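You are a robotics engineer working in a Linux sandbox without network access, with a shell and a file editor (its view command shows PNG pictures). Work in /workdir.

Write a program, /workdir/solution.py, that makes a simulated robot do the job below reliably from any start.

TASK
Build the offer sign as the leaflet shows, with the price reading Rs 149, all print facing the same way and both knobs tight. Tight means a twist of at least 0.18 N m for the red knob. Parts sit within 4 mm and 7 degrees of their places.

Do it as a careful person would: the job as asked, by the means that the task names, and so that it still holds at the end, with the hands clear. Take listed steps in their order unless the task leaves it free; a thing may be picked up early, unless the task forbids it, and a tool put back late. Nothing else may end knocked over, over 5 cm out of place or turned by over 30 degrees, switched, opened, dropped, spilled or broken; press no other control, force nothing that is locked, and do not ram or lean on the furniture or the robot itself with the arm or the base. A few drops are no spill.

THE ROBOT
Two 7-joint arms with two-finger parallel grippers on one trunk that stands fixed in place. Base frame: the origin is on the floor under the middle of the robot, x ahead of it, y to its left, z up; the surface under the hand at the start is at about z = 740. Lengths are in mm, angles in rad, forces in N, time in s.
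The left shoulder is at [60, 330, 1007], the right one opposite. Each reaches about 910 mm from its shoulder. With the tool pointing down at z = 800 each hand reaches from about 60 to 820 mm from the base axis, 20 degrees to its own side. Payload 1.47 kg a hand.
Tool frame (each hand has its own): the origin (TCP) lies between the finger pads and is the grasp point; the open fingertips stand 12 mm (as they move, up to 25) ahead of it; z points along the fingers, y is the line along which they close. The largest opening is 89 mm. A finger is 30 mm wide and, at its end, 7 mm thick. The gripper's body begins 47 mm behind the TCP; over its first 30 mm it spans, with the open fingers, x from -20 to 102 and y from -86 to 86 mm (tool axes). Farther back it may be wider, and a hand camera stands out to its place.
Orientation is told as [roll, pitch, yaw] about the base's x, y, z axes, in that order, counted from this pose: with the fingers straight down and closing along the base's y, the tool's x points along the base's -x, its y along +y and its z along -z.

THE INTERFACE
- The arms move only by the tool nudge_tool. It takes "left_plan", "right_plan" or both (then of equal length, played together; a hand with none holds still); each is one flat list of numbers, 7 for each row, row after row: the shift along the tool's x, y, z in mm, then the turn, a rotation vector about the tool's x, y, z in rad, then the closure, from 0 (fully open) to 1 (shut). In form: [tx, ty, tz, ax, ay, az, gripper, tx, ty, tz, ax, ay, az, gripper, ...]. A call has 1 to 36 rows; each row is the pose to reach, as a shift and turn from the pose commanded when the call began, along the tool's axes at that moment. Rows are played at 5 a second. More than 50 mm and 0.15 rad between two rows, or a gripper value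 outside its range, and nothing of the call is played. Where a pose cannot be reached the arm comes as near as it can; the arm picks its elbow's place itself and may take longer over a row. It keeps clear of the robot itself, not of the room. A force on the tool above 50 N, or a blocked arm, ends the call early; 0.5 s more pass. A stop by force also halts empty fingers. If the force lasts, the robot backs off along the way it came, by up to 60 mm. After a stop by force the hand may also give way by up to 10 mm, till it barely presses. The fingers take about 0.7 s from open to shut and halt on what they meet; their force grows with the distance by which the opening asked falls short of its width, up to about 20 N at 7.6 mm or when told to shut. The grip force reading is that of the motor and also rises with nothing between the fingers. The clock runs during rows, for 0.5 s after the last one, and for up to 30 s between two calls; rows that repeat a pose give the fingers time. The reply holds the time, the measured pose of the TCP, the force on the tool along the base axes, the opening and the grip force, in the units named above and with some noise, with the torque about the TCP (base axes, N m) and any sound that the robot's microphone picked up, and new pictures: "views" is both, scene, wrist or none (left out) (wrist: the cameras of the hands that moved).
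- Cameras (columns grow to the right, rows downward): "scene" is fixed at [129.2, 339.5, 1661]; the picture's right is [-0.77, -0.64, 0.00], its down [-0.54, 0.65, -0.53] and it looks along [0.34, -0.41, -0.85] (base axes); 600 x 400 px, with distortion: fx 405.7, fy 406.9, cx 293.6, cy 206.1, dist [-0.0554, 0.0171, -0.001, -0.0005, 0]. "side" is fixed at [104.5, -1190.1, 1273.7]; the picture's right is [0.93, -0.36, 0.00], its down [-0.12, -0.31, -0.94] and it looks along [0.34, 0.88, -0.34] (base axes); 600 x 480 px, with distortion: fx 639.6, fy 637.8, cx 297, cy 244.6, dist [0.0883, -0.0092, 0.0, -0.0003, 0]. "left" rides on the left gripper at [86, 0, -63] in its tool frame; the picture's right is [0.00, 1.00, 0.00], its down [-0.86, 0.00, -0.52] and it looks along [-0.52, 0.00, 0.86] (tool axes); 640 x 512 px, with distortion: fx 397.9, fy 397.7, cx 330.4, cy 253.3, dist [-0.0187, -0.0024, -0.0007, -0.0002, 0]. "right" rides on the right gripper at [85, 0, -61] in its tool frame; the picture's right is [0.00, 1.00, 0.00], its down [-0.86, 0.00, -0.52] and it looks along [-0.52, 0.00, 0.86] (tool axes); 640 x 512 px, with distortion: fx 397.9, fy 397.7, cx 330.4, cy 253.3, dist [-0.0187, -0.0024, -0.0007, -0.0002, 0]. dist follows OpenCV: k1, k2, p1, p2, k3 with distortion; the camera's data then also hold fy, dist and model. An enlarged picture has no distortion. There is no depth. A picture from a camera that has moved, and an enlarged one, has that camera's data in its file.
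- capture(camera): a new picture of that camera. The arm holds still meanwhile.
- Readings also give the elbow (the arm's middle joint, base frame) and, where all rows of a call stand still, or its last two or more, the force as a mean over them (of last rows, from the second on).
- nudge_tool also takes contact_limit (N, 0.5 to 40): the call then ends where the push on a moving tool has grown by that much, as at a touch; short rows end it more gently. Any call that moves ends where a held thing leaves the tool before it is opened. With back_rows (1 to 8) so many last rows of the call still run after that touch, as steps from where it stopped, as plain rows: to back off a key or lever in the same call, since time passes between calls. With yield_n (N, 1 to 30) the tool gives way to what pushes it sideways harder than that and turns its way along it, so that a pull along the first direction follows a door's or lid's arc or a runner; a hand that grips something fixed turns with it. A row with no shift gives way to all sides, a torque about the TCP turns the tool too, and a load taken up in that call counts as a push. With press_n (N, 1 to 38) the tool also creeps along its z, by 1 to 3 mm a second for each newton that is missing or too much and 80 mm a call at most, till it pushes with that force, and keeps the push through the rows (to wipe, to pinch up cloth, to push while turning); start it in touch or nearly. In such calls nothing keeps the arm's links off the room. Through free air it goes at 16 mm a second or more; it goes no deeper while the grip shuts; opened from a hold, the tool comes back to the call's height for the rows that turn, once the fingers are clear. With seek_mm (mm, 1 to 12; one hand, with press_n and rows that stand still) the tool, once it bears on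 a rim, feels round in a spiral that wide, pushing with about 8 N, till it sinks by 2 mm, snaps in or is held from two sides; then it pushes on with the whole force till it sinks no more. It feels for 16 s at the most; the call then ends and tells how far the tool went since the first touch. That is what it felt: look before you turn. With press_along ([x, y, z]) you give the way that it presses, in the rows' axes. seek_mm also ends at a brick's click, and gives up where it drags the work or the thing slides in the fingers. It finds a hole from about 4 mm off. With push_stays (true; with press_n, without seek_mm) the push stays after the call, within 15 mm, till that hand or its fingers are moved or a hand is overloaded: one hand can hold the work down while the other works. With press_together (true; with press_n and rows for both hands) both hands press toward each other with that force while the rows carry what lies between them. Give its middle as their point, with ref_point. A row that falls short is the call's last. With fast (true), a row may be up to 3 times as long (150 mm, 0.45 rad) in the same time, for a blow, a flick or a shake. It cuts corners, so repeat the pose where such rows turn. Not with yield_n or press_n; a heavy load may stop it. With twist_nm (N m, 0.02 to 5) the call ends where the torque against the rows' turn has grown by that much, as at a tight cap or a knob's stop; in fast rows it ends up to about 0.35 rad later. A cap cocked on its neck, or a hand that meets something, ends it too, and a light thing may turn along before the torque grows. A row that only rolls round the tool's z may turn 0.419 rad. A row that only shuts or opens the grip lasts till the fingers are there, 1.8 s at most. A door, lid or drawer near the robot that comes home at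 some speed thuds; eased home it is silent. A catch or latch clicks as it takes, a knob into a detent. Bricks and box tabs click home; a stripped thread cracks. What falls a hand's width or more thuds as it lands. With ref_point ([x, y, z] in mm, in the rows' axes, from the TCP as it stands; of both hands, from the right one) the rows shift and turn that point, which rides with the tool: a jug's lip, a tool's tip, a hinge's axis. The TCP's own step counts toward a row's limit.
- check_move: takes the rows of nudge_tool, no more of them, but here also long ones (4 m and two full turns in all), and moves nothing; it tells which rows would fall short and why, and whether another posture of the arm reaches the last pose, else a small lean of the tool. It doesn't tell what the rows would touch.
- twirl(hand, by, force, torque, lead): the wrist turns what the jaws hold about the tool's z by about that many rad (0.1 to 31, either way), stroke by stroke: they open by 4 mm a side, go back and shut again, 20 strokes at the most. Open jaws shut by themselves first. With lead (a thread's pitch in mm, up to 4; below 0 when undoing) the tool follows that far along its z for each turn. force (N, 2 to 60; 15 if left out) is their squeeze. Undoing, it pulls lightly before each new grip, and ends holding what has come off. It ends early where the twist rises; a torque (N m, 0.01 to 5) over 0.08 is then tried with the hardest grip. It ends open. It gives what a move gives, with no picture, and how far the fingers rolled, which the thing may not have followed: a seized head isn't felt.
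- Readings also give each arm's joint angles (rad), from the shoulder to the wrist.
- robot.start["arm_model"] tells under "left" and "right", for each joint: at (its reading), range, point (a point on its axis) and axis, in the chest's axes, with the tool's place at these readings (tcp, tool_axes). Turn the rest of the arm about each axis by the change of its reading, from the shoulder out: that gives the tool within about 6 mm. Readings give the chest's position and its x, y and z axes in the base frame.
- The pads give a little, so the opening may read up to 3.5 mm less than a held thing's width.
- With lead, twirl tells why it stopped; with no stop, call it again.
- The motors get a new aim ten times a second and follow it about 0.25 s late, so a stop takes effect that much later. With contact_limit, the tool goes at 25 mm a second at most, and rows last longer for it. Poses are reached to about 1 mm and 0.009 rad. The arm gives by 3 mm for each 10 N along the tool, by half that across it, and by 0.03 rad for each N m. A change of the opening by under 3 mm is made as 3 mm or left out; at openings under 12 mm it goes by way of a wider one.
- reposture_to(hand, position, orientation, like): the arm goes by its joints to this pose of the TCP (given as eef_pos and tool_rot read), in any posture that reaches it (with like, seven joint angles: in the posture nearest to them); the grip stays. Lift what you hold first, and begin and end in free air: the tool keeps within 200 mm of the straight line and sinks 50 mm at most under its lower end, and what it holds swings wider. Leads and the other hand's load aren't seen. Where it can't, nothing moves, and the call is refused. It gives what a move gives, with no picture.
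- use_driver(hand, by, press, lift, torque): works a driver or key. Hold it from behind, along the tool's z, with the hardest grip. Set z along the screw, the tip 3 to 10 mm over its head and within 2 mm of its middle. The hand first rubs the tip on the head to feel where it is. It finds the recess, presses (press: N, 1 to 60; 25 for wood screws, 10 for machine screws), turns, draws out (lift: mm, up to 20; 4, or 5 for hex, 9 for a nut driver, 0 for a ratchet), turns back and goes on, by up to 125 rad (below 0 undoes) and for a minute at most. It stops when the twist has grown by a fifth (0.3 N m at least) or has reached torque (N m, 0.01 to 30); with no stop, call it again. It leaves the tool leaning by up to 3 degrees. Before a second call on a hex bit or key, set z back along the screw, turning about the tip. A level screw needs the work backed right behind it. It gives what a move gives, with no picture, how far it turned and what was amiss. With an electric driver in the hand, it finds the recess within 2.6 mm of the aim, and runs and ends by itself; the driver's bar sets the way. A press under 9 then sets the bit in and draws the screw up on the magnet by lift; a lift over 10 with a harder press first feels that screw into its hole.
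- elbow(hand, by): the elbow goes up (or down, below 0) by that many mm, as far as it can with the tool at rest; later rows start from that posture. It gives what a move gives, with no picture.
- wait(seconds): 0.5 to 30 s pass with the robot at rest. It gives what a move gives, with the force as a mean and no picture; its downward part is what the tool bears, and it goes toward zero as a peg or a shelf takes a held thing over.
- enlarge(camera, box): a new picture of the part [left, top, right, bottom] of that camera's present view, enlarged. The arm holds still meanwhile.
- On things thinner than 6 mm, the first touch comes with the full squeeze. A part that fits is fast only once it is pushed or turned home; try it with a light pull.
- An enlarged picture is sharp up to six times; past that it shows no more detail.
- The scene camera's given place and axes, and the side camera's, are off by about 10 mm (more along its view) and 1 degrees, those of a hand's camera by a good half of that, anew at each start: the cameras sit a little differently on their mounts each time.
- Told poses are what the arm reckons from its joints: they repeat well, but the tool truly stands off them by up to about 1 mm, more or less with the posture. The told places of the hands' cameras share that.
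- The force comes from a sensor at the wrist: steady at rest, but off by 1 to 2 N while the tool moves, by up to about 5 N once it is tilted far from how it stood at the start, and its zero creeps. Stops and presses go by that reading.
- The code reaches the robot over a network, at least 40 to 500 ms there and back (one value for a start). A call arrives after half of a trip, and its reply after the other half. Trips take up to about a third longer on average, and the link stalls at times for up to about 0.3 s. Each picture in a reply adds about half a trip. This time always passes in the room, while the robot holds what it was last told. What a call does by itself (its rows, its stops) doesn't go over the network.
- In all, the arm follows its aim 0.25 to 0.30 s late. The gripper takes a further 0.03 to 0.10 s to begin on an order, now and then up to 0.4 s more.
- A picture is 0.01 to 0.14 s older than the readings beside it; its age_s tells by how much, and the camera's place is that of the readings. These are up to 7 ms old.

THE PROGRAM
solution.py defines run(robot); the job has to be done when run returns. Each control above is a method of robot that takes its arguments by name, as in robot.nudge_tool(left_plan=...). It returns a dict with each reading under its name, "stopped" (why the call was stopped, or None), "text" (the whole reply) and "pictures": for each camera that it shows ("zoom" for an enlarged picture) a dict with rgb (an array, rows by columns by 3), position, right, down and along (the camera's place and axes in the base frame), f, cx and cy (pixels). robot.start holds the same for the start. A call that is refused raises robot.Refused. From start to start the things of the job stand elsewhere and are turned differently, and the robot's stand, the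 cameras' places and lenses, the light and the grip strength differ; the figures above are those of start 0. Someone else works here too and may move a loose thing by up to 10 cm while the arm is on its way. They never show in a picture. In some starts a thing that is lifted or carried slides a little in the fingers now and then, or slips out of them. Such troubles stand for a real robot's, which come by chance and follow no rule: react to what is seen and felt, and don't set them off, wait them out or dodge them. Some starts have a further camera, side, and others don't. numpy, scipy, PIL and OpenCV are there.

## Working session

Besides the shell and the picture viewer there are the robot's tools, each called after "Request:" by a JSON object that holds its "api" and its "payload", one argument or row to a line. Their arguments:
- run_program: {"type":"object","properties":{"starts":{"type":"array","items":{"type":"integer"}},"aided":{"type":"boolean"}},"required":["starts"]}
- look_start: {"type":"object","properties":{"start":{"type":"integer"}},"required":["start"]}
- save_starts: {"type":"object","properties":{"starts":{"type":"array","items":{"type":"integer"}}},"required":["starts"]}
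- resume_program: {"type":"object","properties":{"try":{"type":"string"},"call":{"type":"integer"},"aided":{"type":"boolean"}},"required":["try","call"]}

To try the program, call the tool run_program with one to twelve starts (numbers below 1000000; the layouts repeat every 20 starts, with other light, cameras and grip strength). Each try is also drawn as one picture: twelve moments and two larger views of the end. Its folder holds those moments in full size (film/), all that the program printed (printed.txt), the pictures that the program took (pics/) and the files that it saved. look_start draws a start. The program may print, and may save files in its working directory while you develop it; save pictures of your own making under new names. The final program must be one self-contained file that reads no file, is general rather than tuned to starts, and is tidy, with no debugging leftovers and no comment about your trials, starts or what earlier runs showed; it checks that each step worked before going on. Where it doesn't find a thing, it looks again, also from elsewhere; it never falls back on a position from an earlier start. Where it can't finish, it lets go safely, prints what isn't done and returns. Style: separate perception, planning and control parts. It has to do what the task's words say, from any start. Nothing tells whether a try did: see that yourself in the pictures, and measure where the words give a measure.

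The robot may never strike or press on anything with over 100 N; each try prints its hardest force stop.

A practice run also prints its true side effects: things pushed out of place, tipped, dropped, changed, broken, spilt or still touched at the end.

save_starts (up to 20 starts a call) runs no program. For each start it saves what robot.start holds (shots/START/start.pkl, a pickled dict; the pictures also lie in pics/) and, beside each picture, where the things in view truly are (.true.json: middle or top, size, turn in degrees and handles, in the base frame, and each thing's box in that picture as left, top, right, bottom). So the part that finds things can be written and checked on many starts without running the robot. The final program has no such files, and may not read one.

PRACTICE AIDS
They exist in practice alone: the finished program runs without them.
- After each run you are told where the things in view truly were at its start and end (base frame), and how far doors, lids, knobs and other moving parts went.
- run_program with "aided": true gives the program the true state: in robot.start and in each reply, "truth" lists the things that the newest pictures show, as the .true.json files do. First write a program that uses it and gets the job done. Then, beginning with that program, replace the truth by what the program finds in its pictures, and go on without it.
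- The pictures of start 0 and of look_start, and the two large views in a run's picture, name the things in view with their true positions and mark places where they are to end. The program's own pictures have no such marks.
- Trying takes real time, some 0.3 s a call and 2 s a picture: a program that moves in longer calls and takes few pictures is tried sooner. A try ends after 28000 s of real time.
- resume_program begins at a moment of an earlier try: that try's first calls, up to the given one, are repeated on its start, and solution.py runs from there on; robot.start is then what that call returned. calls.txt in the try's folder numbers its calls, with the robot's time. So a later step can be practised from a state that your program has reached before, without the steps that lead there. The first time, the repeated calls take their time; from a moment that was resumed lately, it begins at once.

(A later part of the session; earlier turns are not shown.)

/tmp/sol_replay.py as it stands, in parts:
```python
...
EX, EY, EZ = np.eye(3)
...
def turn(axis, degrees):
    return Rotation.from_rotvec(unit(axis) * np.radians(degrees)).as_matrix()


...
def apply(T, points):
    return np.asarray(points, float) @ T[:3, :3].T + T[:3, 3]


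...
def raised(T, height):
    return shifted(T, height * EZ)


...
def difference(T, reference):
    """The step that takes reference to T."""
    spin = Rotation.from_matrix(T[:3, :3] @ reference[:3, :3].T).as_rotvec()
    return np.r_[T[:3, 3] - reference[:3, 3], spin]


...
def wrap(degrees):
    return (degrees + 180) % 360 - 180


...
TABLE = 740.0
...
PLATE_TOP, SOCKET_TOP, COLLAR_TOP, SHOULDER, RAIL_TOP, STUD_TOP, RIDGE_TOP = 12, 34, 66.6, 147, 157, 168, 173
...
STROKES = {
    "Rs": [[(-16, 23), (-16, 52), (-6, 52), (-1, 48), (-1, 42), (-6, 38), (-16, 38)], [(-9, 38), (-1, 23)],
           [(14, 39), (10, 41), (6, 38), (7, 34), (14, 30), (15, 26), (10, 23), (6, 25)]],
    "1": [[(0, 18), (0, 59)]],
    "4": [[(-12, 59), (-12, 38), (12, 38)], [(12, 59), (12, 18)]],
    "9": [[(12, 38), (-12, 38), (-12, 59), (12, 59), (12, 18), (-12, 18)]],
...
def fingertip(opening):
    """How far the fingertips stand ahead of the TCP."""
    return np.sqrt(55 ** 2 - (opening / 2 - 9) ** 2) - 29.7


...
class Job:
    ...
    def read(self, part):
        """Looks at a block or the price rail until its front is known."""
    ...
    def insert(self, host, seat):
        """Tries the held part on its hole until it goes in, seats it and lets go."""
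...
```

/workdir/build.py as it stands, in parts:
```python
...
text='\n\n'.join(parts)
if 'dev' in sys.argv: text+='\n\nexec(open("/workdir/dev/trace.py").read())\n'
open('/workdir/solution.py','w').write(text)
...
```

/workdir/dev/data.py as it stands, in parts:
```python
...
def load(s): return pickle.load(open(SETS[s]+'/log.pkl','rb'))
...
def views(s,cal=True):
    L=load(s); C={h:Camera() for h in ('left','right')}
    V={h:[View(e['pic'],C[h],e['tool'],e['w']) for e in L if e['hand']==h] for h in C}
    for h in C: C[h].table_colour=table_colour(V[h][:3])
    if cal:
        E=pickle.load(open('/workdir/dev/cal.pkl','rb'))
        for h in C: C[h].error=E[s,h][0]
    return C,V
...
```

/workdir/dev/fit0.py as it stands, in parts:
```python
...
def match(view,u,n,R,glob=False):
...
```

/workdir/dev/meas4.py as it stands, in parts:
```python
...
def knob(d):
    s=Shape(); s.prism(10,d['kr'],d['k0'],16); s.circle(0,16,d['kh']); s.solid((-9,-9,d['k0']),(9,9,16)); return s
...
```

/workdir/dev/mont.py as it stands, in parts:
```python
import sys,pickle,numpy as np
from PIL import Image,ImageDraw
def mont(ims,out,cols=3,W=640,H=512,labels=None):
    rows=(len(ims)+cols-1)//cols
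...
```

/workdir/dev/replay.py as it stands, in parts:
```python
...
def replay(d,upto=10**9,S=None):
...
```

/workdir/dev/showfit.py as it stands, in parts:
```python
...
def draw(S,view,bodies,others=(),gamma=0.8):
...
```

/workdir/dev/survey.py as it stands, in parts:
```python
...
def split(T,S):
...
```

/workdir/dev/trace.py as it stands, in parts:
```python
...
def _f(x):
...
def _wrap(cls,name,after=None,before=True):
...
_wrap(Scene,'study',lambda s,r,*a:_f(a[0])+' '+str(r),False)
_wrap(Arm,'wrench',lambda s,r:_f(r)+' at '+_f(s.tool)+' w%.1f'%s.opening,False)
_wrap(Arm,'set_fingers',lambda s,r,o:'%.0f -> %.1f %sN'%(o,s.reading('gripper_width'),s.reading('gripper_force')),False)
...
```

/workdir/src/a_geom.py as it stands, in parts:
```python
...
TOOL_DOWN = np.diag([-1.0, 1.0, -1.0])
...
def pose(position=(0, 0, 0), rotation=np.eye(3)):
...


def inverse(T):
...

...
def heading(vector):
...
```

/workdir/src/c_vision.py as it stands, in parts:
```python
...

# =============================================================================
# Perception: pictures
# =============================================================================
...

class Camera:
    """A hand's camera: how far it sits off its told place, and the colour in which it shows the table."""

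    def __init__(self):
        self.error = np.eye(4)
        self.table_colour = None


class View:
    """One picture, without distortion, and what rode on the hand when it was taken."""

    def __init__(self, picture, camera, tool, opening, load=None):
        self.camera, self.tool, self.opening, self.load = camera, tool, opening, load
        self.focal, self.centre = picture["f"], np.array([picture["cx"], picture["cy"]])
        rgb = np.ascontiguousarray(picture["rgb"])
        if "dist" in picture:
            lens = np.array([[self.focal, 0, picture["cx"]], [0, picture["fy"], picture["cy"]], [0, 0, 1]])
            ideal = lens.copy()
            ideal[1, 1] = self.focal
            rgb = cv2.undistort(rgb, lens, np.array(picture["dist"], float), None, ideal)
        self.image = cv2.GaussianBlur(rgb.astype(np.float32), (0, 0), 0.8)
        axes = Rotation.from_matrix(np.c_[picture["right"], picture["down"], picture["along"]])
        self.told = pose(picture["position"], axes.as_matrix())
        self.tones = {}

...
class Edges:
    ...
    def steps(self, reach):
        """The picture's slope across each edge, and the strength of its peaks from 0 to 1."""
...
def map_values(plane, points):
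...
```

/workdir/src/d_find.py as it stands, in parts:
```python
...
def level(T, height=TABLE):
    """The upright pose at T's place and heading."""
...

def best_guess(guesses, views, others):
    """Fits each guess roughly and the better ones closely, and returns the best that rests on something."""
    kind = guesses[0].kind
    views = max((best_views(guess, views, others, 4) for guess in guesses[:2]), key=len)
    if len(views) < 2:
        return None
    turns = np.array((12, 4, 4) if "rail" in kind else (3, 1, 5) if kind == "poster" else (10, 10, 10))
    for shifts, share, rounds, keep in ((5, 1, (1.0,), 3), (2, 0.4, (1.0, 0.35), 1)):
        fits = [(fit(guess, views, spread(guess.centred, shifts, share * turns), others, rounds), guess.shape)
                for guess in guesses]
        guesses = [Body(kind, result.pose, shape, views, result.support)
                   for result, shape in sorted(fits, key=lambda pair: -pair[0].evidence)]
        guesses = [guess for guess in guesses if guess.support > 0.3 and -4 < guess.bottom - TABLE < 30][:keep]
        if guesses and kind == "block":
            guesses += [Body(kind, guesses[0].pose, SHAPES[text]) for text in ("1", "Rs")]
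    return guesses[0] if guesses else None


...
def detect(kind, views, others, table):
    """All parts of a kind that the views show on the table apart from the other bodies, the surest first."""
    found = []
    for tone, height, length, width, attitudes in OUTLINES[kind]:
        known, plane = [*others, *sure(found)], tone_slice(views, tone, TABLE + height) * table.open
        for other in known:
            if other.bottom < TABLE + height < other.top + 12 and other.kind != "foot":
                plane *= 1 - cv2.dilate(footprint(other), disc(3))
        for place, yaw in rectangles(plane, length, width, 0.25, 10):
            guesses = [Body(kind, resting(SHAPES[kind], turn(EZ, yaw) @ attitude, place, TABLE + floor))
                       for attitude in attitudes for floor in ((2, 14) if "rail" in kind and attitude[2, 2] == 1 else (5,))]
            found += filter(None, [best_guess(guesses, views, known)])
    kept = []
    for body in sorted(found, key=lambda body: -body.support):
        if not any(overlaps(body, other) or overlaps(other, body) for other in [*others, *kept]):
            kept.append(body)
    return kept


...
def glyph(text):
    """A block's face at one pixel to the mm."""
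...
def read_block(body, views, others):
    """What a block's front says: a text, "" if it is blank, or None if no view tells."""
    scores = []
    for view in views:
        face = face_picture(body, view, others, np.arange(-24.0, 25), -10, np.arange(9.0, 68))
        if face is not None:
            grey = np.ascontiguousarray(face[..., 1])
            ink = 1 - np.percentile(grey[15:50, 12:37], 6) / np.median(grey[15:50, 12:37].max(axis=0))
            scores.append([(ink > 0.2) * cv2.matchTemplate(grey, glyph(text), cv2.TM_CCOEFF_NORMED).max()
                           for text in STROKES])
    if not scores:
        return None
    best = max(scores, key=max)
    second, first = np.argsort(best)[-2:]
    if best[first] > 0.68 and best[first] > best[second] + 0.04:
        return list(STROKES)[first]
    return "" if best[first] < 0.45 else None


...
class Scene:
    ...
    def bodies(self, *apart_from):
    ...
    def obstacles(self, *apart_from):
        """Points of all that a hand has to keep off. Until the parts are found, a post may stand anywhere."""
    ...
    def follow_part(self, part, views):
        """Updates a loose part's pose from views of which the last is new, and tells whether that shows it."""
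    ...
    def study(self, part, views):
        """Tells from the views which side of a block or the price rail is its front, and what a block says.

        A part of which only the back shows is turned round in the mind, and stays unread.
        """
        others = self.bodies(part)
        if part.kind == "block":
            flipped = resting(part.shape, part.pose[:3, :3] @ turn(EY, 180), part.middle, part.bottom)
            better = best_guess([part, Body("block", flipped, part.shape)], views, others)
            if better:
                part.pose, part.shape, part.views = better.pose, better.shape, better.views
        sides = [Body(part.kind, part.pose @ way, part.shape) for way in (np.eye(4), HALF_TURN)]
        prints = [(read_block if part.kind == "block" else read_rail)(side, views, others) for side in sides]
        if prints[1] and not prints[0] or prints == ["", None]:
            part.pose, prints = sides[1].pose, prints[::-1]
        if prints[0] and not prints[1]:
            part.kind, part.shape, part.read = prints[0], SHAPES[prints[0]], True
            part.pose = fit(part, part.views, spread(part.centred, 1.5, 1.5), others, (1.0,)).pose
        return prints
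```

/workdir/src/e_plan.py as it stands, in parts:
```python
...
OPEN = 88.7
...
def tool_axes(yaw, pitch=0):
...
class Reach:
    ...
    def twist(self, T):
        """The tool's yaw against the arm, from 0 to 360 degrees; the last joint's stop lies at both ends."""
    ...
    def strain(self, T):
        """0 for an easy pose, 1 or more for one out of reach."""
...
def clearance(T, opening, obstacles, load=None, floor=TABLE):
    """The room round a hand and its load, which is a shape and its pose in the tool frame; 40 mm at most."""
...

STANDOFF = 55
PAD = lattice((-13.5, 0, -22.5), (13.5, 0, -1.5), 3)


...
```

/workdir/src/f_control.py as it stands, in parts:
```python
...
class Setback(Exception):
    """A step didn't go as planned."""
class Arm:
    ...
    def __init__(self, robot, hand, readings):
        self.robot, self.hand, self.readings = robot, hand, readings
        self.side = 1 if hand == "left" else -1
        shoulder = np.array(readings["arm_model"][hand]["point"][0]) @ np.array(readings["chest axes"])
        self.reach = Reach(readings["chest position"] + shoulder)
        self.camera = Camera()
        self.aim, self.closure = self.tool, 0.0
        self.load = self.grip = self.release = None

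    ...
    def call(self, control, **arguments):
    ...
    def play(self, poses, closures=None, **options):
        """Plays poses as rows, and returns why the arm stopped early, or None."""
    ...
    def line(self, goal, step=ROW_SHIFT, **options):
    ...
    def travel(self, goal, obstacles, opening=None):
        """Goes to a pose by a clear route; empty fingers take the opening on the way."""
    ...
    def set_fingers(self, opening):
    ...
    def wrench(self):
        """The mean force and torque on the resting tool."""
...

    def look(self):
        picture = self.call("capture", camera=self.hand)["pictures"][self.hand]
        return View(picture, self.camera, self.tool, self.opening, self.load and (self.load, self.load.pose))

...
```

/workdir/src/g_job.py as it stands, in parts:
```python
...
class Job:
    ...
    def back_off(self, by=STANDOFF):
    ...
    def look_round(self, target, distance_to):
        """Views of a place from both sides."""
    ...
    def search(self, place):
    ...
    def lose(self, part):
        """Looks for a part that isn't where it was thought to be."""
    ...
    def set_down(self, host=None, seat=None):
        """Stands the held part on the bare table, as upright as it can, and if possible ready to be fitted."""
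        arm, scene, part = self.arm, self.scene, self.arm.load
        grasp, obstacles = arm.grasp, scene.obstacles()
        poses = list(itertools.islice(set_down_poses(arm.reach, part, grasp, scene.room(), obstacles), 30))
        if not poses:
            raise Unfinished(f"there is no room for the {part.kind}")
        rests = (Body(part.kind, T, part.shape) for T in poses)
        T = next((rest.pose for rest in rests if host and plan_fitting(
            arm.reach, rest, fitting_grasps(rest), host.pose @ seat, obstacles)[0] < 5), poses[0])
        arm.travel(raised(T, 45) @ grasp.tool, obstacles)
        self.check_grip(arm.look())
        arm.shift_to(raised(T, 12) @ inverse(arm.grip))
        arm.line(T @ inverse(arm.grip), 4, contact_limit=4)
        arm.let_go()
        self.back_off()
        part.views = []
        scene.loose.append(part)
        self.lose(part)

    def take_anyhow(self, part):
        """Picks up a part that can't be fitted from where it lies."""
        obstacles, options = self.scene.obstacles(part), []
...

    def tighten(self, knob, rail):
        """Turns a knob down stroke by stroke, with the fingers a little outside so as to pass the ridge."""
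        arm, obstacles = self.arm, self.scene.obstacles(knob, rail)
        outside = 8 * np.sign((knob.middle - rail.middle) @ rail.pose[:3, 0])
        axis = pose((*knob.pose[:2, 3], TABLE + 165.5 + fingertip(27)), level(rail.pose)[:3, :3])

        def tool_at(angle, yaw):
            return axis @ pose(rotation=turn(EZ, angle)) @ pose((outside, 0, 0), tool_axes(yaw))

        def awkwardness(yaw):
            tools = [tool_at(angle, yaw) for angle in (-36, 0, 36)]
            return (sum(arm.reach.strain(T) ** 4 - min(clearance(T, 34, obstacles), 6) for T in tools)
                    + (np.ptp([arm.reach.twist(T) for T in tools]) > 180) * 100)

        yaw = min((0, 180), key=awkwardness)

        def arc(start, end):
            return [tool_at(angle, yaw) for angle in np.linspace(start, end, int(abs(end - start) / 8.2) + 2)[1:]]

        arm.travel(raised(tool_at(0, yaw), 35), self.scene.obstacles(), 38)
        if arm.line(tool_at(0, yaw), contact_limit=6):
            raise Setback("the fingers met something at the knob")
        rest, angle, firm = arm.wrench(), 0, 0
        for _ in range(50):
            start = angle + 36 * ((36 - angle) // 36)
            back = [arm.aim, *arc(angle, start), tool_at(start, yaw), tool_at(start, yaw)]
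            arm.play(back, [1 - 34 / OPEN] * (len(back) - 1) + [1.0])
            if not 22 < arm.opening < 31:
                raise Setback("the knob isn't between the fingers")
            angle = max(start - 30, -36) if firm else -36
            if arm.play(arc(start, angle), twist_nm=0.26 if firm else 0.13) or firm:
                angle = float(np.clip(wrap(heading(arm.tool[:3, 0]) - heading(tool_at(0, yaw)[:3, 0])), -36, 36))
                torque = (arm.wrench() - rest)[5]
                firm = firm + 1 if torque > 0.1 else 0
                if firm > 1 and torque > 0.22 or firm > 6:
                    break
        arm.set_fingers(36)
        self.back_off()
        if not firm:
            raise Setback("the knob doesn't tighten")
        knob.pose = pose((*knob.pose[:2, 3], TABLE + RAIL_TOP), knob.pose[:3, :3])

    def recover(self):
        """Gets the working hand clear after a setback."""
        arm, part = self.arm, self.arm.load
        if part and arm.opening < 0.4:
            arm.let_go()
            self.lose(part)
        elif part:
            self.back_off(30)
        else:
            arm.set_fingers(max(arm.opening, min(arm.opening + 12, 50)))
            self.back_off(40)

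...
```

```bash
cd /workdir; export OMP_NUM_THREADS=1; cat > /tmp/t2.py <<'EOF'
import sys,pickle,glob; sys.path.insert(0,'/workdir/src')
from a_geom import *
np.set_printoptions(suppress=True,linewidth=170,precision=2)
def tool(q,h): return pose(q[h+'_eef_pos'],Rotation.from_euler('xyz',q[h+'_tool_rot']).as_matrix()@TOOL_DOWN)
def cam(p): return pose(p['position'],Rotation.from_matrix(np.c_[p['right'],p['down'],p['along']]).as_matrix())
for d in sorted(glob.glob('runs/021*'))[:3]:
    s,L=pickle.load(open(d+'/rec.pkl','rb'))
    for hand in ('left','right'):
        last=s; D=[(tool(s,hand),cam(s['pictures'][hand]),s[hand+'_joint angles'])]
        for i,(n,k,q) in enumerate(L):
            if n=='capture':
                if k['camera']==hand: D.append((tool(last,hand),cam(q['pictures'][hand]),last[hand+'_joint angles']))
            else: last=q
        M=np.array([(inverse(t)@c)[:3,3] for t,c,_ in D]); R0=(inverse(D[0][0])@D[0][1])[:3,:3]
        W=np.array([Rotation.from_matrix((inverse(t)@c)[:3,:3]@R0.T).as_rotvec() for t,c,_ in D])*1000
        A=np.vstack([np.c_[t[:3,:3],np.eye(3)] for t,c,_ in D]); y=np.concatenate([c[:3,3]-t[:3,3] for t,c,_ in D])
        x=np.linalg.lstsq(A,y,rcond=None)[0]; r=(y-A@x).reshape(-1,3)
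        print(d[-8:],hand,len(D),'mean',M.mean(0),'sd',M.std(0),'rot mrad',W.mean(0),W.std(0),'| m,b',x,'res',r.std(0))
        if d.endswith('start0') and hand=='left':
            for (t,c,q),m,w in list(zip(D,M,W))[:16]: print('   yaw %4.0f'%heading(-t[:3,0]),t[:3,3],m,w)
print(L[3][2]['text'][:600])
EOF
python /tmp/t2.py
```

```text
1_start0 left 33 mean [ 86.5   -0.16 -63.59] sd [0.94 1.16 0.26] rot mrad [-0.64 -0.13 -0.64] [1.04 1.35 0.79] | m,b [ 86.2   -0.07 -62.73   1.19  -0.94   0.85] res [0.16 0.17 0.23]
   yaw    0 [ 377.8  103.8 1086.2] [ 84.9   -0.86 -63.5 ] [0. 0. 0.]
   yaw   15 [ 442.8  100.8 1114.4] [ 85.4   -1.16 -63.52] [0.83 0.81 0.69]
   yaw   50 [ 510.3  225.  1062.5] [ 86.22  -1.32 -63.71] [-0.37  1.99  1.03]
   yaw  -55 [ 519.   401.7 1062.3] [ 84.71   0.3  -63.78] [1.81 0.2  0.29]
   yaw  -85 [435.4 -10.1 979.8] [ 85.22   1.12 -63.72] [ 0.91 -0.93 -0.03]
   yaw   20 [350.  -79.7 962.5] [ 85.39  -1.29 -63.45] [-0.91  1.43 -0.94]
   yaw   75 [434.  -64.4 982.9] [ 86.97  -1.32 -63.06] [-0.12  0.78 -1.05]
   yaw -178 [369.4 177.1 926.1] [ 87.64   0.92 -63.37] [-1.24 -0.53 -0.59]
   yaw -177 [370.3 177.1 904.6] [ 87.31   1.03 -63.33] [-1.65 -0.54  0.05]
   yaw  123 [524.5   7.  912.5] [ 87.8   -0.52 -63.66] [-1.52 -0.39 -1.48]
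   yaw  123 [523.5   7.1 932.9] [ 87.55  -0.15 -63.16] [-1.19  0.38  0.44]
   yaw -167 [589.4  20.9 982.2] [ 86.88   0.84 -64.36] [-0.49 -1.13 -0.58]
   yaw   89 [440.1 181.2 927.5] [ 87.46  -1.36 -63.25] [-2.25  0.72 -0.61]
   yaw   90 [440.1 180.1 905.9] [ 87.18  -1.52 -63.33] [-1.63  1.85 -1.76]
   yaw   32 [ 356.1 -101.3  913.8] [ 85.67  -1.63 -63.75] [ 0.05  1.57 -2.22]
   yaw   32 [ 353.  -103.6  934.5] [ 85.56  -1.41 -63.86] [ 0.68  1.27 -1.81]
1_start0 right 43 mean [ 84.36   0.02 -60.75] sd [0.46 0.66 0.23] rot mrad [-1.4  -3.11 -1.03] [1.09 1.11 0.85] | m,b [ 84.97   0.02 -60.76  -0.34  -0.89   0.01] res [0.24 0.21 0.23]
_start10 left 60 mean [ 85.62  -0.02 -63.61] sd [1.25 1.06 0.24] rot mrad [-0.12 -2.64  0.65] [1.67 1.77 0.9 ] | m,b [ 86.15  -0.01 -62.63  -1.62  -0.54   0.96] res [0.19 0.23 0.22]
_start10 right 40 mean [ 86.31   0.15 -62.62] sd [0.75 0.75 0.26] rot mrad [-0.67 -2.16  0.15] [2.2  1.56 0.84] | m,b [ 86.13  -0.07 -63.04  -0.6    0.89  -0.4 ] res [0.22 0.22 0.2 ]
1_start2 left 32 mean [ 86.8    0.09 -63.64] sd [1.08 1.   0.33] rot mrad [-0.44  0.01  0.5 ] [0.91 0.74 0.97] | m,b [ 86.15   0.05 -63.11  -0.08  -1.59   0.53] res [0.2  0.27 0.28]
1_start2 right 42 mean [ 86.18  -0.39 -62.81] sd [0.61 0.78 0.27] rot mrad [0.87 0.33 0.02] [0.75 0.66 0.59] | m,b [ 86.18   0.03 -63.18  -1.    -0.26  -0.39] res [0.22 0.19 0.27]
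clock: 7.7
left_eef_pos: [442.5, 100.3, 1115.1]
left_tool_rot: [-0.002, 0.054, 0.264]
left_wrist_force: [-0.1, -0.2, -0.1]
left_wrist_torque: [0.03, -0.02, -0.01]
left_gripper_width: 88.9
left_gripper_force: 0.1
left_joint angles: [0.703, -0.066, -0.176, 1.684, 0.028, 1.559, -2.349]
left_elbow: [90.0, 316.1, 1302.9]
right_eef_pos: [329.8, -480.4, 1080.0]
right_tool_rot: [0.002, 0.0, -1.566]
right_wrist_force: [0.1, -0.2, 0.0]
right_wrist_torque: [0.04, 0.01, 0.0]
right_gripper_width: 88.9
right_gripper_force: 0.1
right_joint angles: [-0.157, -0.6, -0.25, 2.238, -0.14, 1.489, -1.929]
right_elbo
```

```bash
cd /workdir; export OMP_NUM_THREADS=1; cat > /tmp/t3.py <<'EOF'
exec(open('/tmp/t2.py').read().split('for d in sorted')[0])
for d in sorted(glob.glob('runs/021*'))[:4]:
    s,L=pickle.load(open(d+'/rec.pkl','rb'))
    for hand in ('left','right'):
        last=s; D=[(tool(s,hand),cam(s['pictures'][hand]))]; S=[]
        for i,(n,k,q) in enumerate(L[:420]):
            if n=='capture':
                if k['camera']==hand: D.append((tool(last,hand),cam(q['pictures'][hand])))
            else:
                if n=='wait' and hand+'_plan' in L[i-1][1] and not last['stopped']: S.append(difference(tool(q,hand),tool(last,hand)))
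                last=q
        R0=(inverse(D[0][0])@D[0][1])[:3,:3]
        W=np.concatenate([Rotation.from_matrix(c[:3,:3]@(t[:3,:3]@R0).T).as_rotvec() for t,c in D])*1000
        A=np.vstack([np.c_[t[:3,:3],np.eye(3)] for t,c in D]); x=np.linalg.lstsq(A,W,rcond=0.05)[0]
        print(d[-8:],hand,'rot m,b',x,'res',(W-A@x).reshape(-1,3).std(0),'settle',len(S),np.sqrt(np.mean(np.square(S),0))*[1,1,1,1e3,1e3,1e3])
EOF
python /tmp/t3.py; python dev/showfit.py 021_start10 87,99,105 >/dev/null; python - <<'EOF'
import sys; sys.path.insert(0,'/workdir/dev')
from mont import *
from PIL import Image
import glob
f=sorted(glob.glob('/workdir/runs/021_start5/pics/1[78]*_right.png')); print(f)
a=[Image.open(x) for x in f[:3]]+[Image.open('/workdir/runs/021_start10/pics/099_left.png')]
mont(a,'/tmp/m.png',2)
EOF
```

```text
1_start0 left rot m,b [-0.34 -0.2  -0.32 -1.11  1.06  0.34] res [0.53 0.6  0.79] settle 16 [0.1  0.09 0.22 1.57 1.81 0.5 ]
1_start0 right rot m,b [-1.83 -2.31 -0.5  -0.89  1.11  0.51] res [0.8  0.75 0.88] settle 14 [0.08 0.07 0.2  0.55 0.58 0.  ]
_start10 left rot m,b [-0.32 -1.9   0.31 -0.2   2.34 -0.34] res [0.78 0.69 0.87] settle 54 [0.08 0.08 0.14 0.69 0.56 0.3 ]
_start10 right rot m,b [-0.89 -2.87  1.86 -0.3   2.56  1.85] res [0.58 0.61 0.8 ] settle 4 [0.05 0.05 0.13 0.   0.   0.  ]
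1_start2 left rot m,b [-0.36 -0.05  0.25 -0.14  0.19 -0.25] res [0.75 0.87 0.98] settle 8 [0.04 0.13 0.19 0.34 0.62 0.71]
1_start2 right rot m,b [ 0.89  0.27  0.01  0.17  0.01 -0.01] res [0.64 0.75 0.59] settle 18 [0.1  0.1  0.16 0.51 0.49 0.24]
1_start5 left rot m,b [ 0.44 -0.09 -0.49  0.37 -0.14  0.49] res [0.76 0.75 1.04] settle 8 [0.08 0.08 0.18 0.08 1.12 1.77]
1_start5 right rot m,b [ 1.05  0.81  2.2   0.18 -0.3   1.41] res [0.82 0.66 1.17] settle 4 [0.12 0.11 0.13 1.   0.06 1.  ]
['/workdir/runs/021_start5/pics/175_right.png', '/workdir/runs/021_start5/pics/178_right.png', '/workdir/runs/021_start5/pics/181_right.png']Traceback (most recent call last):
  File "<stdin>", line 6, in <module>
    fp = builtins.open(filename, "rb")
FileNotFoundError: [Errno 2] No such file or directory: '/workdir/runs/021_start10/pics/099_left.png'
```

```bash
cd /workdir; cat > dev/ed.py <<'EOF'
def sub(f,a,b,n=1):
    f='/workdir/src/'+f if '/' not in f else f
    s=open(f).read(); assert s.count(a)>=1,(f,a); open(f,'w').write(s.replace(a,b,n))
def between(f,a,b,new):
    f='/workdir/src/'+f if '/' not in f else f
    s=open(f).read(); i=s.index(a); j=s.index(b,i+1) if b else len(s); open(f,'w').write(s[:i]+new+s[j:])
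EOF
python - <<'EOF'
import sys; sys.path.insert(0,'dev')
from ed import *
between('c_vision.py','class Camera:','class View:','''class Camera:
    """A hand's camera: its told place on the tool, how far it sits off that, and how it shows the table's colour."""

    def __init__(self, picture, tool):
        axes = Rotation.from_matrix(np.c_[picture["right"], picture["down"], picture["along"]])
        self.mount = inverse(tool) @ pose(picture["position"], axes.as_matrix())
        self.error = np.eye(4)
        self.table_colour = None


''')
sub('c_vision.py','''        axes = Rotation.from_matrix(np.c_[picture["right"], picture["down"], picture["along"]])
        self.told = pose(picture["position"], axes.as_matrix())
        self.tones''','''        self.told = tool @ camera.mount
        self.tones''')
sub('f_control.py','self.camera = Camera()','self.camera = Camera(readings["pictures"][hand], self.tool)')
sub('f_control.py','''    def look(self):
''','''    def look(self):
        self.call("wait", seconds=0.5)
''')
sub('d_find.py','''            scores.append([(ink > 0.2) * cv2.matchTemplate(grey, glyph(text), cv2.TM_CCOEFF_NORMED).max()
                           for text in STROKES])''','''            matches = [cv2.matchTemplate(grey, glyph(text), cv2.TM_CCOEFF_NORMED) for text in STROKES]
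            scores.append([(ink > 0.2) * match[:, match.shape[1] // 2 - 4:][:, :9].max() for match in matches])''')
sub('d_find.py','''def best_guess(guesses, views, others):
    """Fits each guess roughly and the better ones closely, and returns the best that rests on something."""''','''def rests(body, others, table):
    """Whether a body lies on the table, or may lie on a tray or on another body."""
    under = table.raised + sum(map(footprint, others))
    borne = map_values(under, apply(body.pose, body.shape.skin)).any()
    return -4 < body.bottom - TABLE < (30 if borne else 6)


def best_guess(guesses, views, others, table):
    """Fits each guess roughly and the better ones closely, and returns the best that rests on something."""''')
sub('d_find.py','guess.support > 0.3 and -4 < guess.bottom - TABLE < 30][:keep]','guess.support > 0.3 and rests(guess, others, table)][:keep]')
sub('d_find.py','best_guess(guesses, views, known)','best_guess(guesses, views, known, table)')
sub('d_find.py','part.shape)], views, others)','part.shape)], views, others, self.table)')
sub('e_plan.py','''# =============================================================================
# Planning: drawing the foot near''','''def plan_strokes(reach, knob, rail, obstacles):
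    """A function that gives the tool's pose at each angle of a stroke on a knob.

    The fingers stand a little outside the knob's middle, so as to pass the ridge.
    """
    outside = 8 * np.sign((knob.middle - rail.middle) @ rail.pose[:3, 0])
    axis = pose((*knob.pose[:2, 3], TABLE + 165.5 + fingertip(27)), level(rail.pose)[:3, :3])

    def strokes(yaw):
        return lambda angle: axis @ pose(rotation=turn(EZ, angle)) @ pose((outside, 0, 0), tool_axes(yaw))

    def awkwardness(tool_at):
        tools = [tool_at(angle) for angle in (-STROKE, 0, STROKE)]
        return (sum(reach.strain(T) ** 4 - min(clearance(T, 34, obstacles), 6) for T in tools)
                + 100 * (np.ptp([reach.twist(T) for T in tools]) > 180))

    return min(map(strokes, (0, 180)), key=awkwardness)


# =============================================================================
# Planning: drawing the foot near''')
sub('e_plan.py','STANDOFF = 55\n','STANDOFF = 55\nSTROKE = 36\n')
between('g_job.py','    def tighten(self, knob, rail):','    def recover(self):','''    def tighten(self, knob, rail):
        """Runs a knob down in quick strokes, and draws it tight in small steps."""
        arm = self.arm
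        tool_at = plan_strokes(arm.reach, knob, rail, self.scene.obstacles(knob, rail))

        def arc(end):
            start = wrap(heading(arm.aim[:3, 0]) - heading(tool_at(0)[:3, 0]))
            return [tool_at(angle) for angle in np.linspace(start, end, int(abs(end - start) / 8.2) + 2)[1:]]

        def torque():
            push = arm.wrench() - rest
            return push[5] + np.cross(arm.tool[:3, 3] - knob.middle, push[:3])[2] / 1000

        def take_hold():
            rows = [arm.aim, *arc(STROKE), tool_at(STROKE), tool_at(STROKE)]
            arm.play(rows, [1 - 34 / OPEN] * (len(rows) - 1) + [1.0])
            if not 22 < arm.opening < 31:
                raise Setback("the knob isn't between the fingers")

        def draw_tight():
            peak = 0
            for angle in np.arange(STROKE - 3, -STROKE - 1, -3):
                arm.play([tool_at(angle)])
                now = torque()
                peak = max(peak, now)
                if now > 0.26 or peak > 0.2 and now < peak - 0.03:
                    break
            return peak

        arm.travel(raised(tool_at(0), 35), self.scene.obstacles(), 38)
        if arm.line(tool_at(0), contact_limit=6):
            raise Setback("the fingers met something at the knob")
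        rest, snug, peaks = arm.wrench(), False, [0]
        for _ in range(45):
            take_hold()
            if snug:
                peaks.append(draw_tight())
                snug = peaks[-1] > 0.09
            else:
                snug = arm.play(arc(-STROKE), twist_nm=0.12) or torque() > 0.09
            if peaks[-1] > 0.22 or sum(peak > 0.15 for peak in peaks) > 2:
                break
        arm.set_fingers(36)
        self.back_off()
        if peaks[-1] < 0.19:
            raise Setback("the knob doesn't tighten")
        knob.pose = pose((*knob.pose[:2, 3], TABLE + RAIL_TOP), knob.pose[:3, :3])

''')
sub('g_job.py','''        part.views = []
        scene.loose.append(part)
        self.lose(part)
''','''        scene.loose.append(part)
        views = self.look_round(part.middle, 280)
        if not (views and scene.follow_part(part, views) and rests(part, scene.bodies(part), scene.table)):
            self.lose(part)
''')
sub('dev/trace.py',"_wrap(Arm,'wrench',lambda s,r:_f(r)+' at '+_f(s.tool)+' w%.1f'%s.opening,False)","_wrap(Arm,'wrench',lambda s,r:_f(r)+' at '+_f(s.tool)+' w%.1f'%s.opening,False)")
sub('dev/data.py',"C={h:Camera() for h in ('left','right')}","C={h:next(Camera(e['pic'],e['tool']) for e in L if e['hand']==h) for h in ('left','right')}")
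EOF
cat dev/t_cal.py; export OMP_NUM_THREADS=1; python build.py dev
```

```text
from data import *
E={}
for s in SETS:
    C,V=views(s,False); t=[x for x in truth(s) if x['name']=='sign foot'][0]
    for h in C:
        t0=time.time(); S=[x for v in V[h] for x in foot_sightings(v)]; A=agreeing(S); F=calibrate(C[h],A); E[s,h]=(C[h].error,F)
        if F is None: print(s,h,'none'); continue
        e=difference(C[h].error,np.eye(4))
        print(s,h[0],np.round(e[:3],1),np.round(e[3:]*1000),'foot',np.round(F[:3,3]-[*t['centre'][:2],740],1),round(wrap(heading(F[:3,0])-t['yaw']),1),len(S),len(A),np.round([r.support for v,r in S],2),round(time.time()-t0,1))
pickle.dump(E,open('/workdir/dev/cal.pkl','wb'))
2050 lines
```

Request:
{"api": "run_program", "payload": {
  "starts": [0,5,10]
}}

```text
start 0: the program ran to its end; ended at 1190 s after 662 calls; force stops 0; side effects: none; picture: runs/022_start0/film.png
truly, at the start (base frame, mm): sign foot middle [439.0, -47.0, 757.0], turned -147.0 degrees; sign post middle [369.0, 179.0, 824.0], turned -88.0 degrees; sign post middle [439.0, 182.0, 824.0], turned -88.0 degrees; red price rail middle [536.0, 315.0, 761.0], turned -170.0 degrees; rupee price block middle [426.0, -318.0, 781.0], turned -89.0 degrees; one price block middle [499.0, -242.0, 781.0], turned -89.0 degrees; four price block middle [502.0, -386.0, 781.0], turned -89.0 degrees; nine price block middle [424.0, -243.0, 781.0], turned -89.0 degrees; black top rail middle [436.0, 252.0, 768.0], turned 2.0 degrees; offer poster middle [573.0, -313.0, 781.0], turned -89.0 degrees; red knob middle [368.0, -276.0, 754.0], turned 91.0 degrees; red knob middle [369.0, -356.0, 754.0], turned 91.0 degrees; seven price block middle [427.0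, -390.0, 781.0], turned -89.0 degrees; five price block middle [501.0, -314.0, 781.0], turned -89.0 degrees; price block tray middle [466.0, -314.0, 752.0], turned -89.0 degrees; sign frame tray middle [435.0, 257.0, 754.0], turned -88.0 degrees
truly, at the end (base frame, mm): sign foot middle [439.0, -47.0, 757.0], turned -147.0 degrees; sign post middle [523.0, 7.0, 830.0], turned -150.0 degrees; sign post middle [355.0, -101.0, 830.0], turned -151.0 degrees; red price rail middle [439.0, -47.0, 815.0], turned -147.0 degrees; rupee price block middle [489.0, -16.0, 846.0], turned -147.0 degrees; one price block middle [454.0, -37.0, 846.0], turned -147.0 degrees; four price block middle [423.0, -58.0, 846.0], turned -147.0 degrees; nine price block middle [387.0, -81.0, 846.0], turned -147.0 degrees; black top rail middle [439.0, -48.0, 900.0], turned -147.0 degrees; offer poster middle [438.0, -48.0, 932.0], turned -147.0 degrees; red knob middle [523.0, 7.0, 905.0], turned 99.0 degrees; red knob middle [355.0, -101.0, 905.0], turned 101.0 degrees; seven price block middle [424.0, -390.0, 781.0], turned -89.0 degrees; five price block middle [497.0, -314.0, 781.0], turned -89.0 degrees; price block tray middle [462.0, -315.0, 752.0], turned -89.0 degrees; sign frame tray middle [435.0, 257.0, 754.0], turned -88.0 degrees
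The sign is built.
sim 1190s cpu 49s calls 662

start 5: the program ran to its end; ended at 441 s after 221 calls; force stops 0; side effects: none; picture: runs/022_start5/film.png
truly, at the start (base frame, mm): sign foot middle [416.0, -34.0, 757.0], turned 86.0 degrees; sign post middle [363.0, 196.0, 824.0], turned -103.0 degrees; sign post middle [431.0, 181.0, 824.0], turned -103.0 degrees; red price rail middle [508.0, 295.0, 763.0], turned 168.0 degrees; rupee price block middle [451.0, -309.0, 781.0], turned -96.0 degrees; one price block middle [534.0, -243.0, 781.0], turned -96.0 degrees; four price block middle [495.0, -484.0, 750.0], turned 158.0 degrees; nine price block middle [459.0, -235.0, 781.0], turned -96.0 degrees; black top rail middle [447.0, 249.0, 768.0], turned -13.0 degrees; offer poster middle [599.0, -323.0, 781.0], turned -96.0 degrees; red knob middle [399.0, -260.0, 754.0], turned 84.0 degrees; red knob middle [390.0, -339.0, 754.0], turned 84.0 degrees; seven price block middle [443.0, -381.0, 781.0], turned -96.0 degrees; sign frame tray middle [448.0, 254.0, 754.0], turned -103.0 degrees; five price block middle [526.0, -315.0, 781.0], turned -96.0 degrees; price block tray middle [491.0, -311.0, 752.0], turned -96.0 degrees
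truly, at the end (base frame, mm): sign foot middle [416.0, -34.0, 757.0], turned 86.0 degrees; sign post middle [422.0, 65.0, 830.0], turned -4.0 degrees; sign post middle [409.0, -134.0, 830.0], turned 176.0 degrees; red price rail middle [416.0, -34.0, 815.0], turned 86.0 degrees; rupee price block middle [413.0, -94.0, 846.0], turned 87.0 degrees; one price block middle [416.0, -52.0, 846.0], turned 86.0 degrees; four price block middle [579.0, -519.0, 773.0], turned -172.0 degrees; nine price block middle [459.0, -235.0, 781.0], turned -96.0 degrees; black top rail middle [447.0, 249.0, 768.0], turned -13.0 degrees; offer poster middle [599.0, -323.0, 781.0], turned -96.0 degrees; red knob middle [399.0, -260.0, 754.0], turned 84.0 degrees; red knob middle [390.0, -339.0, 754.0], turned 84.0 degrees; seven price block middle [443.0, -381.0, 781.0], turned -96.0 degrees; five price block middle [526.0, -315.0, 781.0], turned -96.0 degrees; price block tray middle [491.0, -311.0, 752.0], turned -96.0 degrees; red dishcloth middle [817.0, -402.0, 760.0], its own corners [[774.0, -336.0, 741.0], [755.0, -466.0, 760.0], [794.0, -453.0, 774.0], [911.0, -379.0, 741.0]], 28% lying open
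~~^^
  File "solution.py", line 2034, in build
    self.persist(self.install, *step)
    ~~~~~~~~~~~~^^^^^^^^^^^^^^^^^^^^^
  File "solution.py", line 2024, in persist
    if action(*arguments) is not False:
       ~~~~~~^^^^^^^^^^^^
  File "<string>", line 20, in w
  File "solution.py", line 2007, in install
    self.set_down(host, seat)
    ~~~~~~~~~~~~~^^^^^^^^^^^^
  File "<string>", line 20, in w
  File "solution.py", line 1828, in set_down
    if not (views and scene.follow_part(part, views) and rests(part, scene.bodies(part), scene.table)):
                                                         ~~~~~^^^^^^^^^^^^^^^^^^^^^^^^^^^^^^^^^^^^^^^
TypeError: 'generator' object is not callable

sim 440s cpu 37s calls 221

start 10: the program ran to its end; ended at 509 s after 277 calls; force stops 0; side effects: none; picture: runs/022_start10/film.png
truly, at the start (base frame, mm): sign foot middle [509.0, -53.0, 757.0], turned 33.0 degrees; sign post middle [386.0, 163.0, 824.0], turned -90.0 degrees; sign post middle [456.0, 162.0, 824.0], turned -90.0 degrees; red price rail middle [443.0, 344.0, 761.0], turned -3.0 degrees; rupee price block middle [443.0, -311.0, 781.0], turned -91.0 degrees; one price block middle [520.0, -238.0, 781.0], turned -91.0 degrees; four price block middle [552.0, -473.0, 750.0], turned -163.0 degrees; nine price block middle [445.0, -236.0, 781.0], turned -91.0 degrees; black top rail middle [427.0, 258.0, 768.0], turned 179.0 degrees; offer poster middle [590.0, -311.0, 781.0], turned -91.0 degrees; red knob middle [387.0, -267.0, 754.0], turned 89.0 degrees; red knob middle [385.0, -347.0, 754.0], turned 89.0 degrees; seven price block middle [442.0, -383.0, 781.0], turned -91.0 degrees; five price block middle [518.0, -310.0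, 781.0], turned -91.0 degrees; price block tray middle [483.0, -309.0, 752.0], turned -91.0 degrees; sign frame tray middle [457.0, 237.0, 754.0], turned -90.0 degrees
truly, at the end (base frame, mm): sign foot middle [509.0, -53.0, 757.0], turned 33.0 degrees; sign post middle [593.0, 1.0, 830.0], turned 33.0 degrees; sign post middle [425.0, -108.0, 830.0], turned -57.0 degrees; red price rail middle [509.0, -53.0, 815.0], turned 33.0 degrees; rupee price block middle [460.0, -86.0, 846.0], turned 33.0 degrees; one price block middle [494.0, -63.0, 846.0], turned 33.0 degrees; four price block middle [661.0, -480.0, 773.0], turned -74.0 degrees; nine price block middle [444.0, -236.0, 781.0], turned -91.0 degrees; black top rail middle [426.0, 258.0, 768.0], turned 179.0 degrees; offer poster middle [590.0, -311.0, 781.0], turned -91.0 degrees; red knob middle [387.0, -267.0, 754.0], turned 89.0 degrees; red knob middle [385.0, -347.0, 754.0], turned 89.0 degrees; five price block middle [518.0, -310.0, 781.0], turned -91.0 degrees; red dishcloth middle [817.0, -402.0, 760.0], its own corners [[774.0, -336.0, 741.0], [755.0, -466.0, 760.0], [794.0, -453.0, 774.0], [911.0, -379.0, 741.0]], 28% lying open; seven price block middle [441.0, -383.0, 781.0], turned -91.0 degrees; price block tray middle [483.0, -309.0, 752.0], turned -91.0 degrees
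308s pick !! the 1 has moved
340s pick !! the 1 has moved
371s pick !! the 1 has moved
452s pick !! the 4 has moved
~~^^
  File "solution.py", line 2034, in build
    self.persist(self.install, *step)
    ~~~~~~~~~~~~^^^^^^^^^^^^^^^^^^^^^
  File "solution.py", line 2024, in persist
    if action(*arguments) is not False:
       ~~~~~~^^^^^^^^^^^^
  File "<string>", line 20, in w
  File "solution.py", line 2007, in install
    self.set_down(host, seat)
    ~~~~~~~~~~~~~^^^^^^^^^^^^
  File "<string>", line 20, in w
  File "solution.py", line 1828, in set_down
    if not (views and scene.follow_part(part, views) and rests(part, scene.bodies(part), scene.table)):
                                                         ~~~~~^^^^^^^^^^^^^^^^^^^^^^^^^^^^^^^^^^^^^^^
TypeError: 'generator' object is not callable

sim 509s cpu 52s calls 277
```

```bash
cd /workdir; sed -i 's/rests = (Body/stands = (Body/; s/for rest in rests if/for rest in stands if/' src/g_job.py; python - <<'EOF'
import re
L=open('/workdir/runs/022_start0/trace.txt').read().split('\n')
out=[];t=None
for l in L:
    if ' tighten ' in l: t=[]; out.append(t)
    elif t is not None and 'set_fingers' in l: t=None
    elif t is not None:
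        m=re.search(r'wrench \[(.*?)\].* w([\d.]+)',l)
        t.append(m.group(1).split(', ')[5]+('/'+m.group(2) if len(t)>30 else '') if m else 'STOP')
for t in out: print(' '.join(t))
i=[k for k,l in enumerate(L) if 'install poster' in l][0]
print('\n'.join(l[:170] for l in L[i:]))
EOF
grep -n "follow 1\|follow 4\|pick [14]" runs/022_start10/trace.txt | cut -c1-170 | head -20; grep -c wrench runs/022_start10/trace.txt
```

```text
0.01 0.04 0.04 0.04 0.05 0.04 0.04 0.04 0.04 0.03 0.03 0.03 0.04 0.04 0.03 0.04 0.04 0.05 0.05 0.05 0.04 0.04 0.03 0.04 0.03 0.03 0.05 0.05 0.04 0.04 0.04 STOP 0.17/27.5 0.19/27.5 0.2/28.1 0.19/28.1 0.16/28.1 0.16/28.1 0.13/27.5 0.11/27.5 0.07/27.2 0.07/26.9 0.18/26.9 0.22/26.9 0.21/26.9 0.24/26.9 0.25/26.9 0.26/26.9 0.23/27.2 0.2/27.5
0.03 0.03 0.03 0.04 0.05 0.04 0.04 0.04 0.03 0.04 0.04 0.04 0.05 0.03 0.04 0.04 0.05 0.04 0.05 0.05 0.04 0.06 0.05 0.04 0.05 0.06 0.05 0.05 0.06 0.06 0.0 STOP 0.11/28.1 0.12/27.5 0.08/27.5 0.06/27.2 0.04/26.9 0.13/26.9 0.15/26.9 0.15/26.4 0.2/26.9 0.19/26.9 0.23/26.9 0.24/26.9 0.24/26.9 0.28/26.9 0.27/27.2 0.23/27.5
 1152 #637 p77 install poster top rail [0,0,10]
 1152 #637 p77  pick poster@[571.0, -311.8, 779.6] y-88 l2 G([0, 0, 73] a[0.0, 0.0, -1.0] w1)
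 1156 #640 p78   follow poster s0.72 c1.00 [0.82 0.76 0.91 0.54] [148 147 148 221] d [-0.1  0.  -0.2] [0.3 0.3 0.1]
 1162 #643 p78   = set_fingers 0 -> 0.9 15.9N
 1165 #646 p79  insert top rail@[439.9, -46.4, 900.1] y-146 l0 [0.0, 0.0, 10.0]
 1171 #649 p80   follow foot s0.91 c1.00 [1.] [105] d [ 0.5 -0.6 -0. ] [-0.   0.   0.1]
 1171 #649 p80   follow top rail s0.70 c1.00 [0.74] [216] d [0.9 1.7 0. ] [-0.1  0.   0. ]
 1174 #651 p80   = wrench [0.6, -0.7, 0.3, 0.11, 0.08, 0.05] at [439.6, -48.2, 991.3] w0.9
 1176 #653 p80   = wrench [0.0, -0.4, 0.2, 0.12, 0.02, 0.07] at [439.9, -48.0, 981.4] w0.9
 1179 #655 p80   = set_fingers 24 -> 24.0 0.1N
 1179 #655 p80  confirm poster@[439.6, -48.3, 932.1] y-146 l0
 1186 #661 p82   follow foot s0.88 c1.00 [1.   0.85] [105 123] d [0.1 0.3 0. ] [ 0.  0. -0.]
 1186 #661 p82   follow poster s0.92 c1.00 [1.   0.87] [200 125] d [ 0.6 -0.9 -2. ] [ 0.1  0.1 -0.2]
 1186 #661 p82 park right

87:  287 #159 p35  pick 1@[520.5, -237.9, 781.2] y-92 l0 G([0, 0, 66] a[0.0, 0.0, -1.0] w20)
88:  295 #163 p36   follow 1 s0.61 c1.00 [0.85 0.75 0.24] [60 61 44] d [-0.1  0.3 -0.1] [-0.3  0.1 -0.1]
99:  316 #175 p39  pick 1@[519.6, -238.3, 781.8] y-92 l0 G([0, 0, 66] a[0.0, 0.0, -1.0] w20)
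100:  327 #179 p40   follow 1 s0.64 c1.00 [0.6  0.78 0.85 0.25] [59 56 81 44] d [ 0.1  0.  -0. ] [0.1 0.  0.1]
111:  347 #191 p43  pick 1@[519.7, -238.4, 781.5] y-92 l0 G([0, 0, 66] a[0.0, 0.0, -1.0] w20)
112:  358 #195 p44   follow 1 s0.65 c1.00 [0.72 0.82 0.76 0.26] [54 81 55 44] d [-0.1  0.1  0. ] [0.  0.3 0.1]
123:  379 #207 p47  pick 1@[519.6, -238.4, 781.5] y-92 l0 G([0, 0, 66] a[0.0, 0.0, -1.0] w20)
124:  389 #211 p48   follow 1 s0.68 c1.00 [0.66 0.57 0.84 0.84] [62 81 53 44] d [ 0.2 -0.7  0.4] [-0.  -0.2 -1.8]
126:  398 #217 p49   follow 1 s0.55 c1.00 [0.63] [69] d [-1.1  0.4 -0. ] [-0.1  1.   0.2]
128:  405 #221 p50   follow 1 s0.50 c1.00 [0.57] [69] d [-0.4  0.5  0.2] [-0.4  0.5  0.1]
131:  412 #225 p51   follow 1 s0.65 c1.00 [0.74] [69] d [0.  0.6 0. ] [-0.  -0.1  0.1]
139:  427 #237 p53   follow 1 s0.87 c1.00 [0.97 0.96] [40 51] d [ 0.1 -0.5  0.1] [-0.1  0.4 -0.2]
144:  435 #239 p53   pick 4@[550.2, -474.0, 751.3] y-163 l89 G([-1, -20, 53] a[0.0, 0.7, -0.7] w39)
145:  439 #242 p54    follow 4 s0.58 c1.00 [0.74 0.83 0.3  0.43] [89 66 60 56] d [0. 0. 0.] [ 0.1 -0.1 -0.9]
156:  457 #251 p56   pick 4@[552.0, -473.8, 751.7] y-163 l91 G([-1, -21, 52] a[0.0, 0.7, -0.7] w39)
157:  467 #255 p57    follow 4 s0.78 c1.00 [0.74 0.77 0.99] [88 72 56] d [-0.6  0.8  0.2] [ 0.7  0.1 -0.4]
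159:  476 #261 p58    follow 4 s0.37 c1.00 [0.47] [39] d [ 0.2 -0.   0. ] [-0.1  0.7  0.2]
161:  490 #266 p59   follow 4 s0.62 c1.00 [0.73] [52] d [0.3 0.6 0.1] [-0.4 -1.1  0.3]
163:  509 #277 p61   follow 4 s0.74 c0.91 [0.79 0.95] [47 64] d [0.4 0.5 0.1] [-0.   0.1 -1.5]
10
```

```bash
cd /workdir; export OMP_NUM_THREADS=1; cat > /tmp/t4.py <<'EOF'
import sys; sys.path.insert(0,'/workdir/dev')
from showfit import *
def get(run,calls,kind=None,vs=(-1,),S=None):
    S=replay(run,max(calls)); ims=[]
    for c,prior,r,views,body,others in S._FITS:
        if c in calls and (kind is None or prior.kind==kind):
            for k in vs:
                keep=body.pose; body.pose=r.pose; ims.append(draw(S,views[k],[body],others)); body.pose=keep
    return ims
a=get('022_start10',[163,242])+get('022_start0',[640],vs=(-1,0))
mont(a,'/tmp/m.png',2)
EOF
python /tmp/t4.py | tail -1
```

```text
371s pick !! the 1 has moved
```

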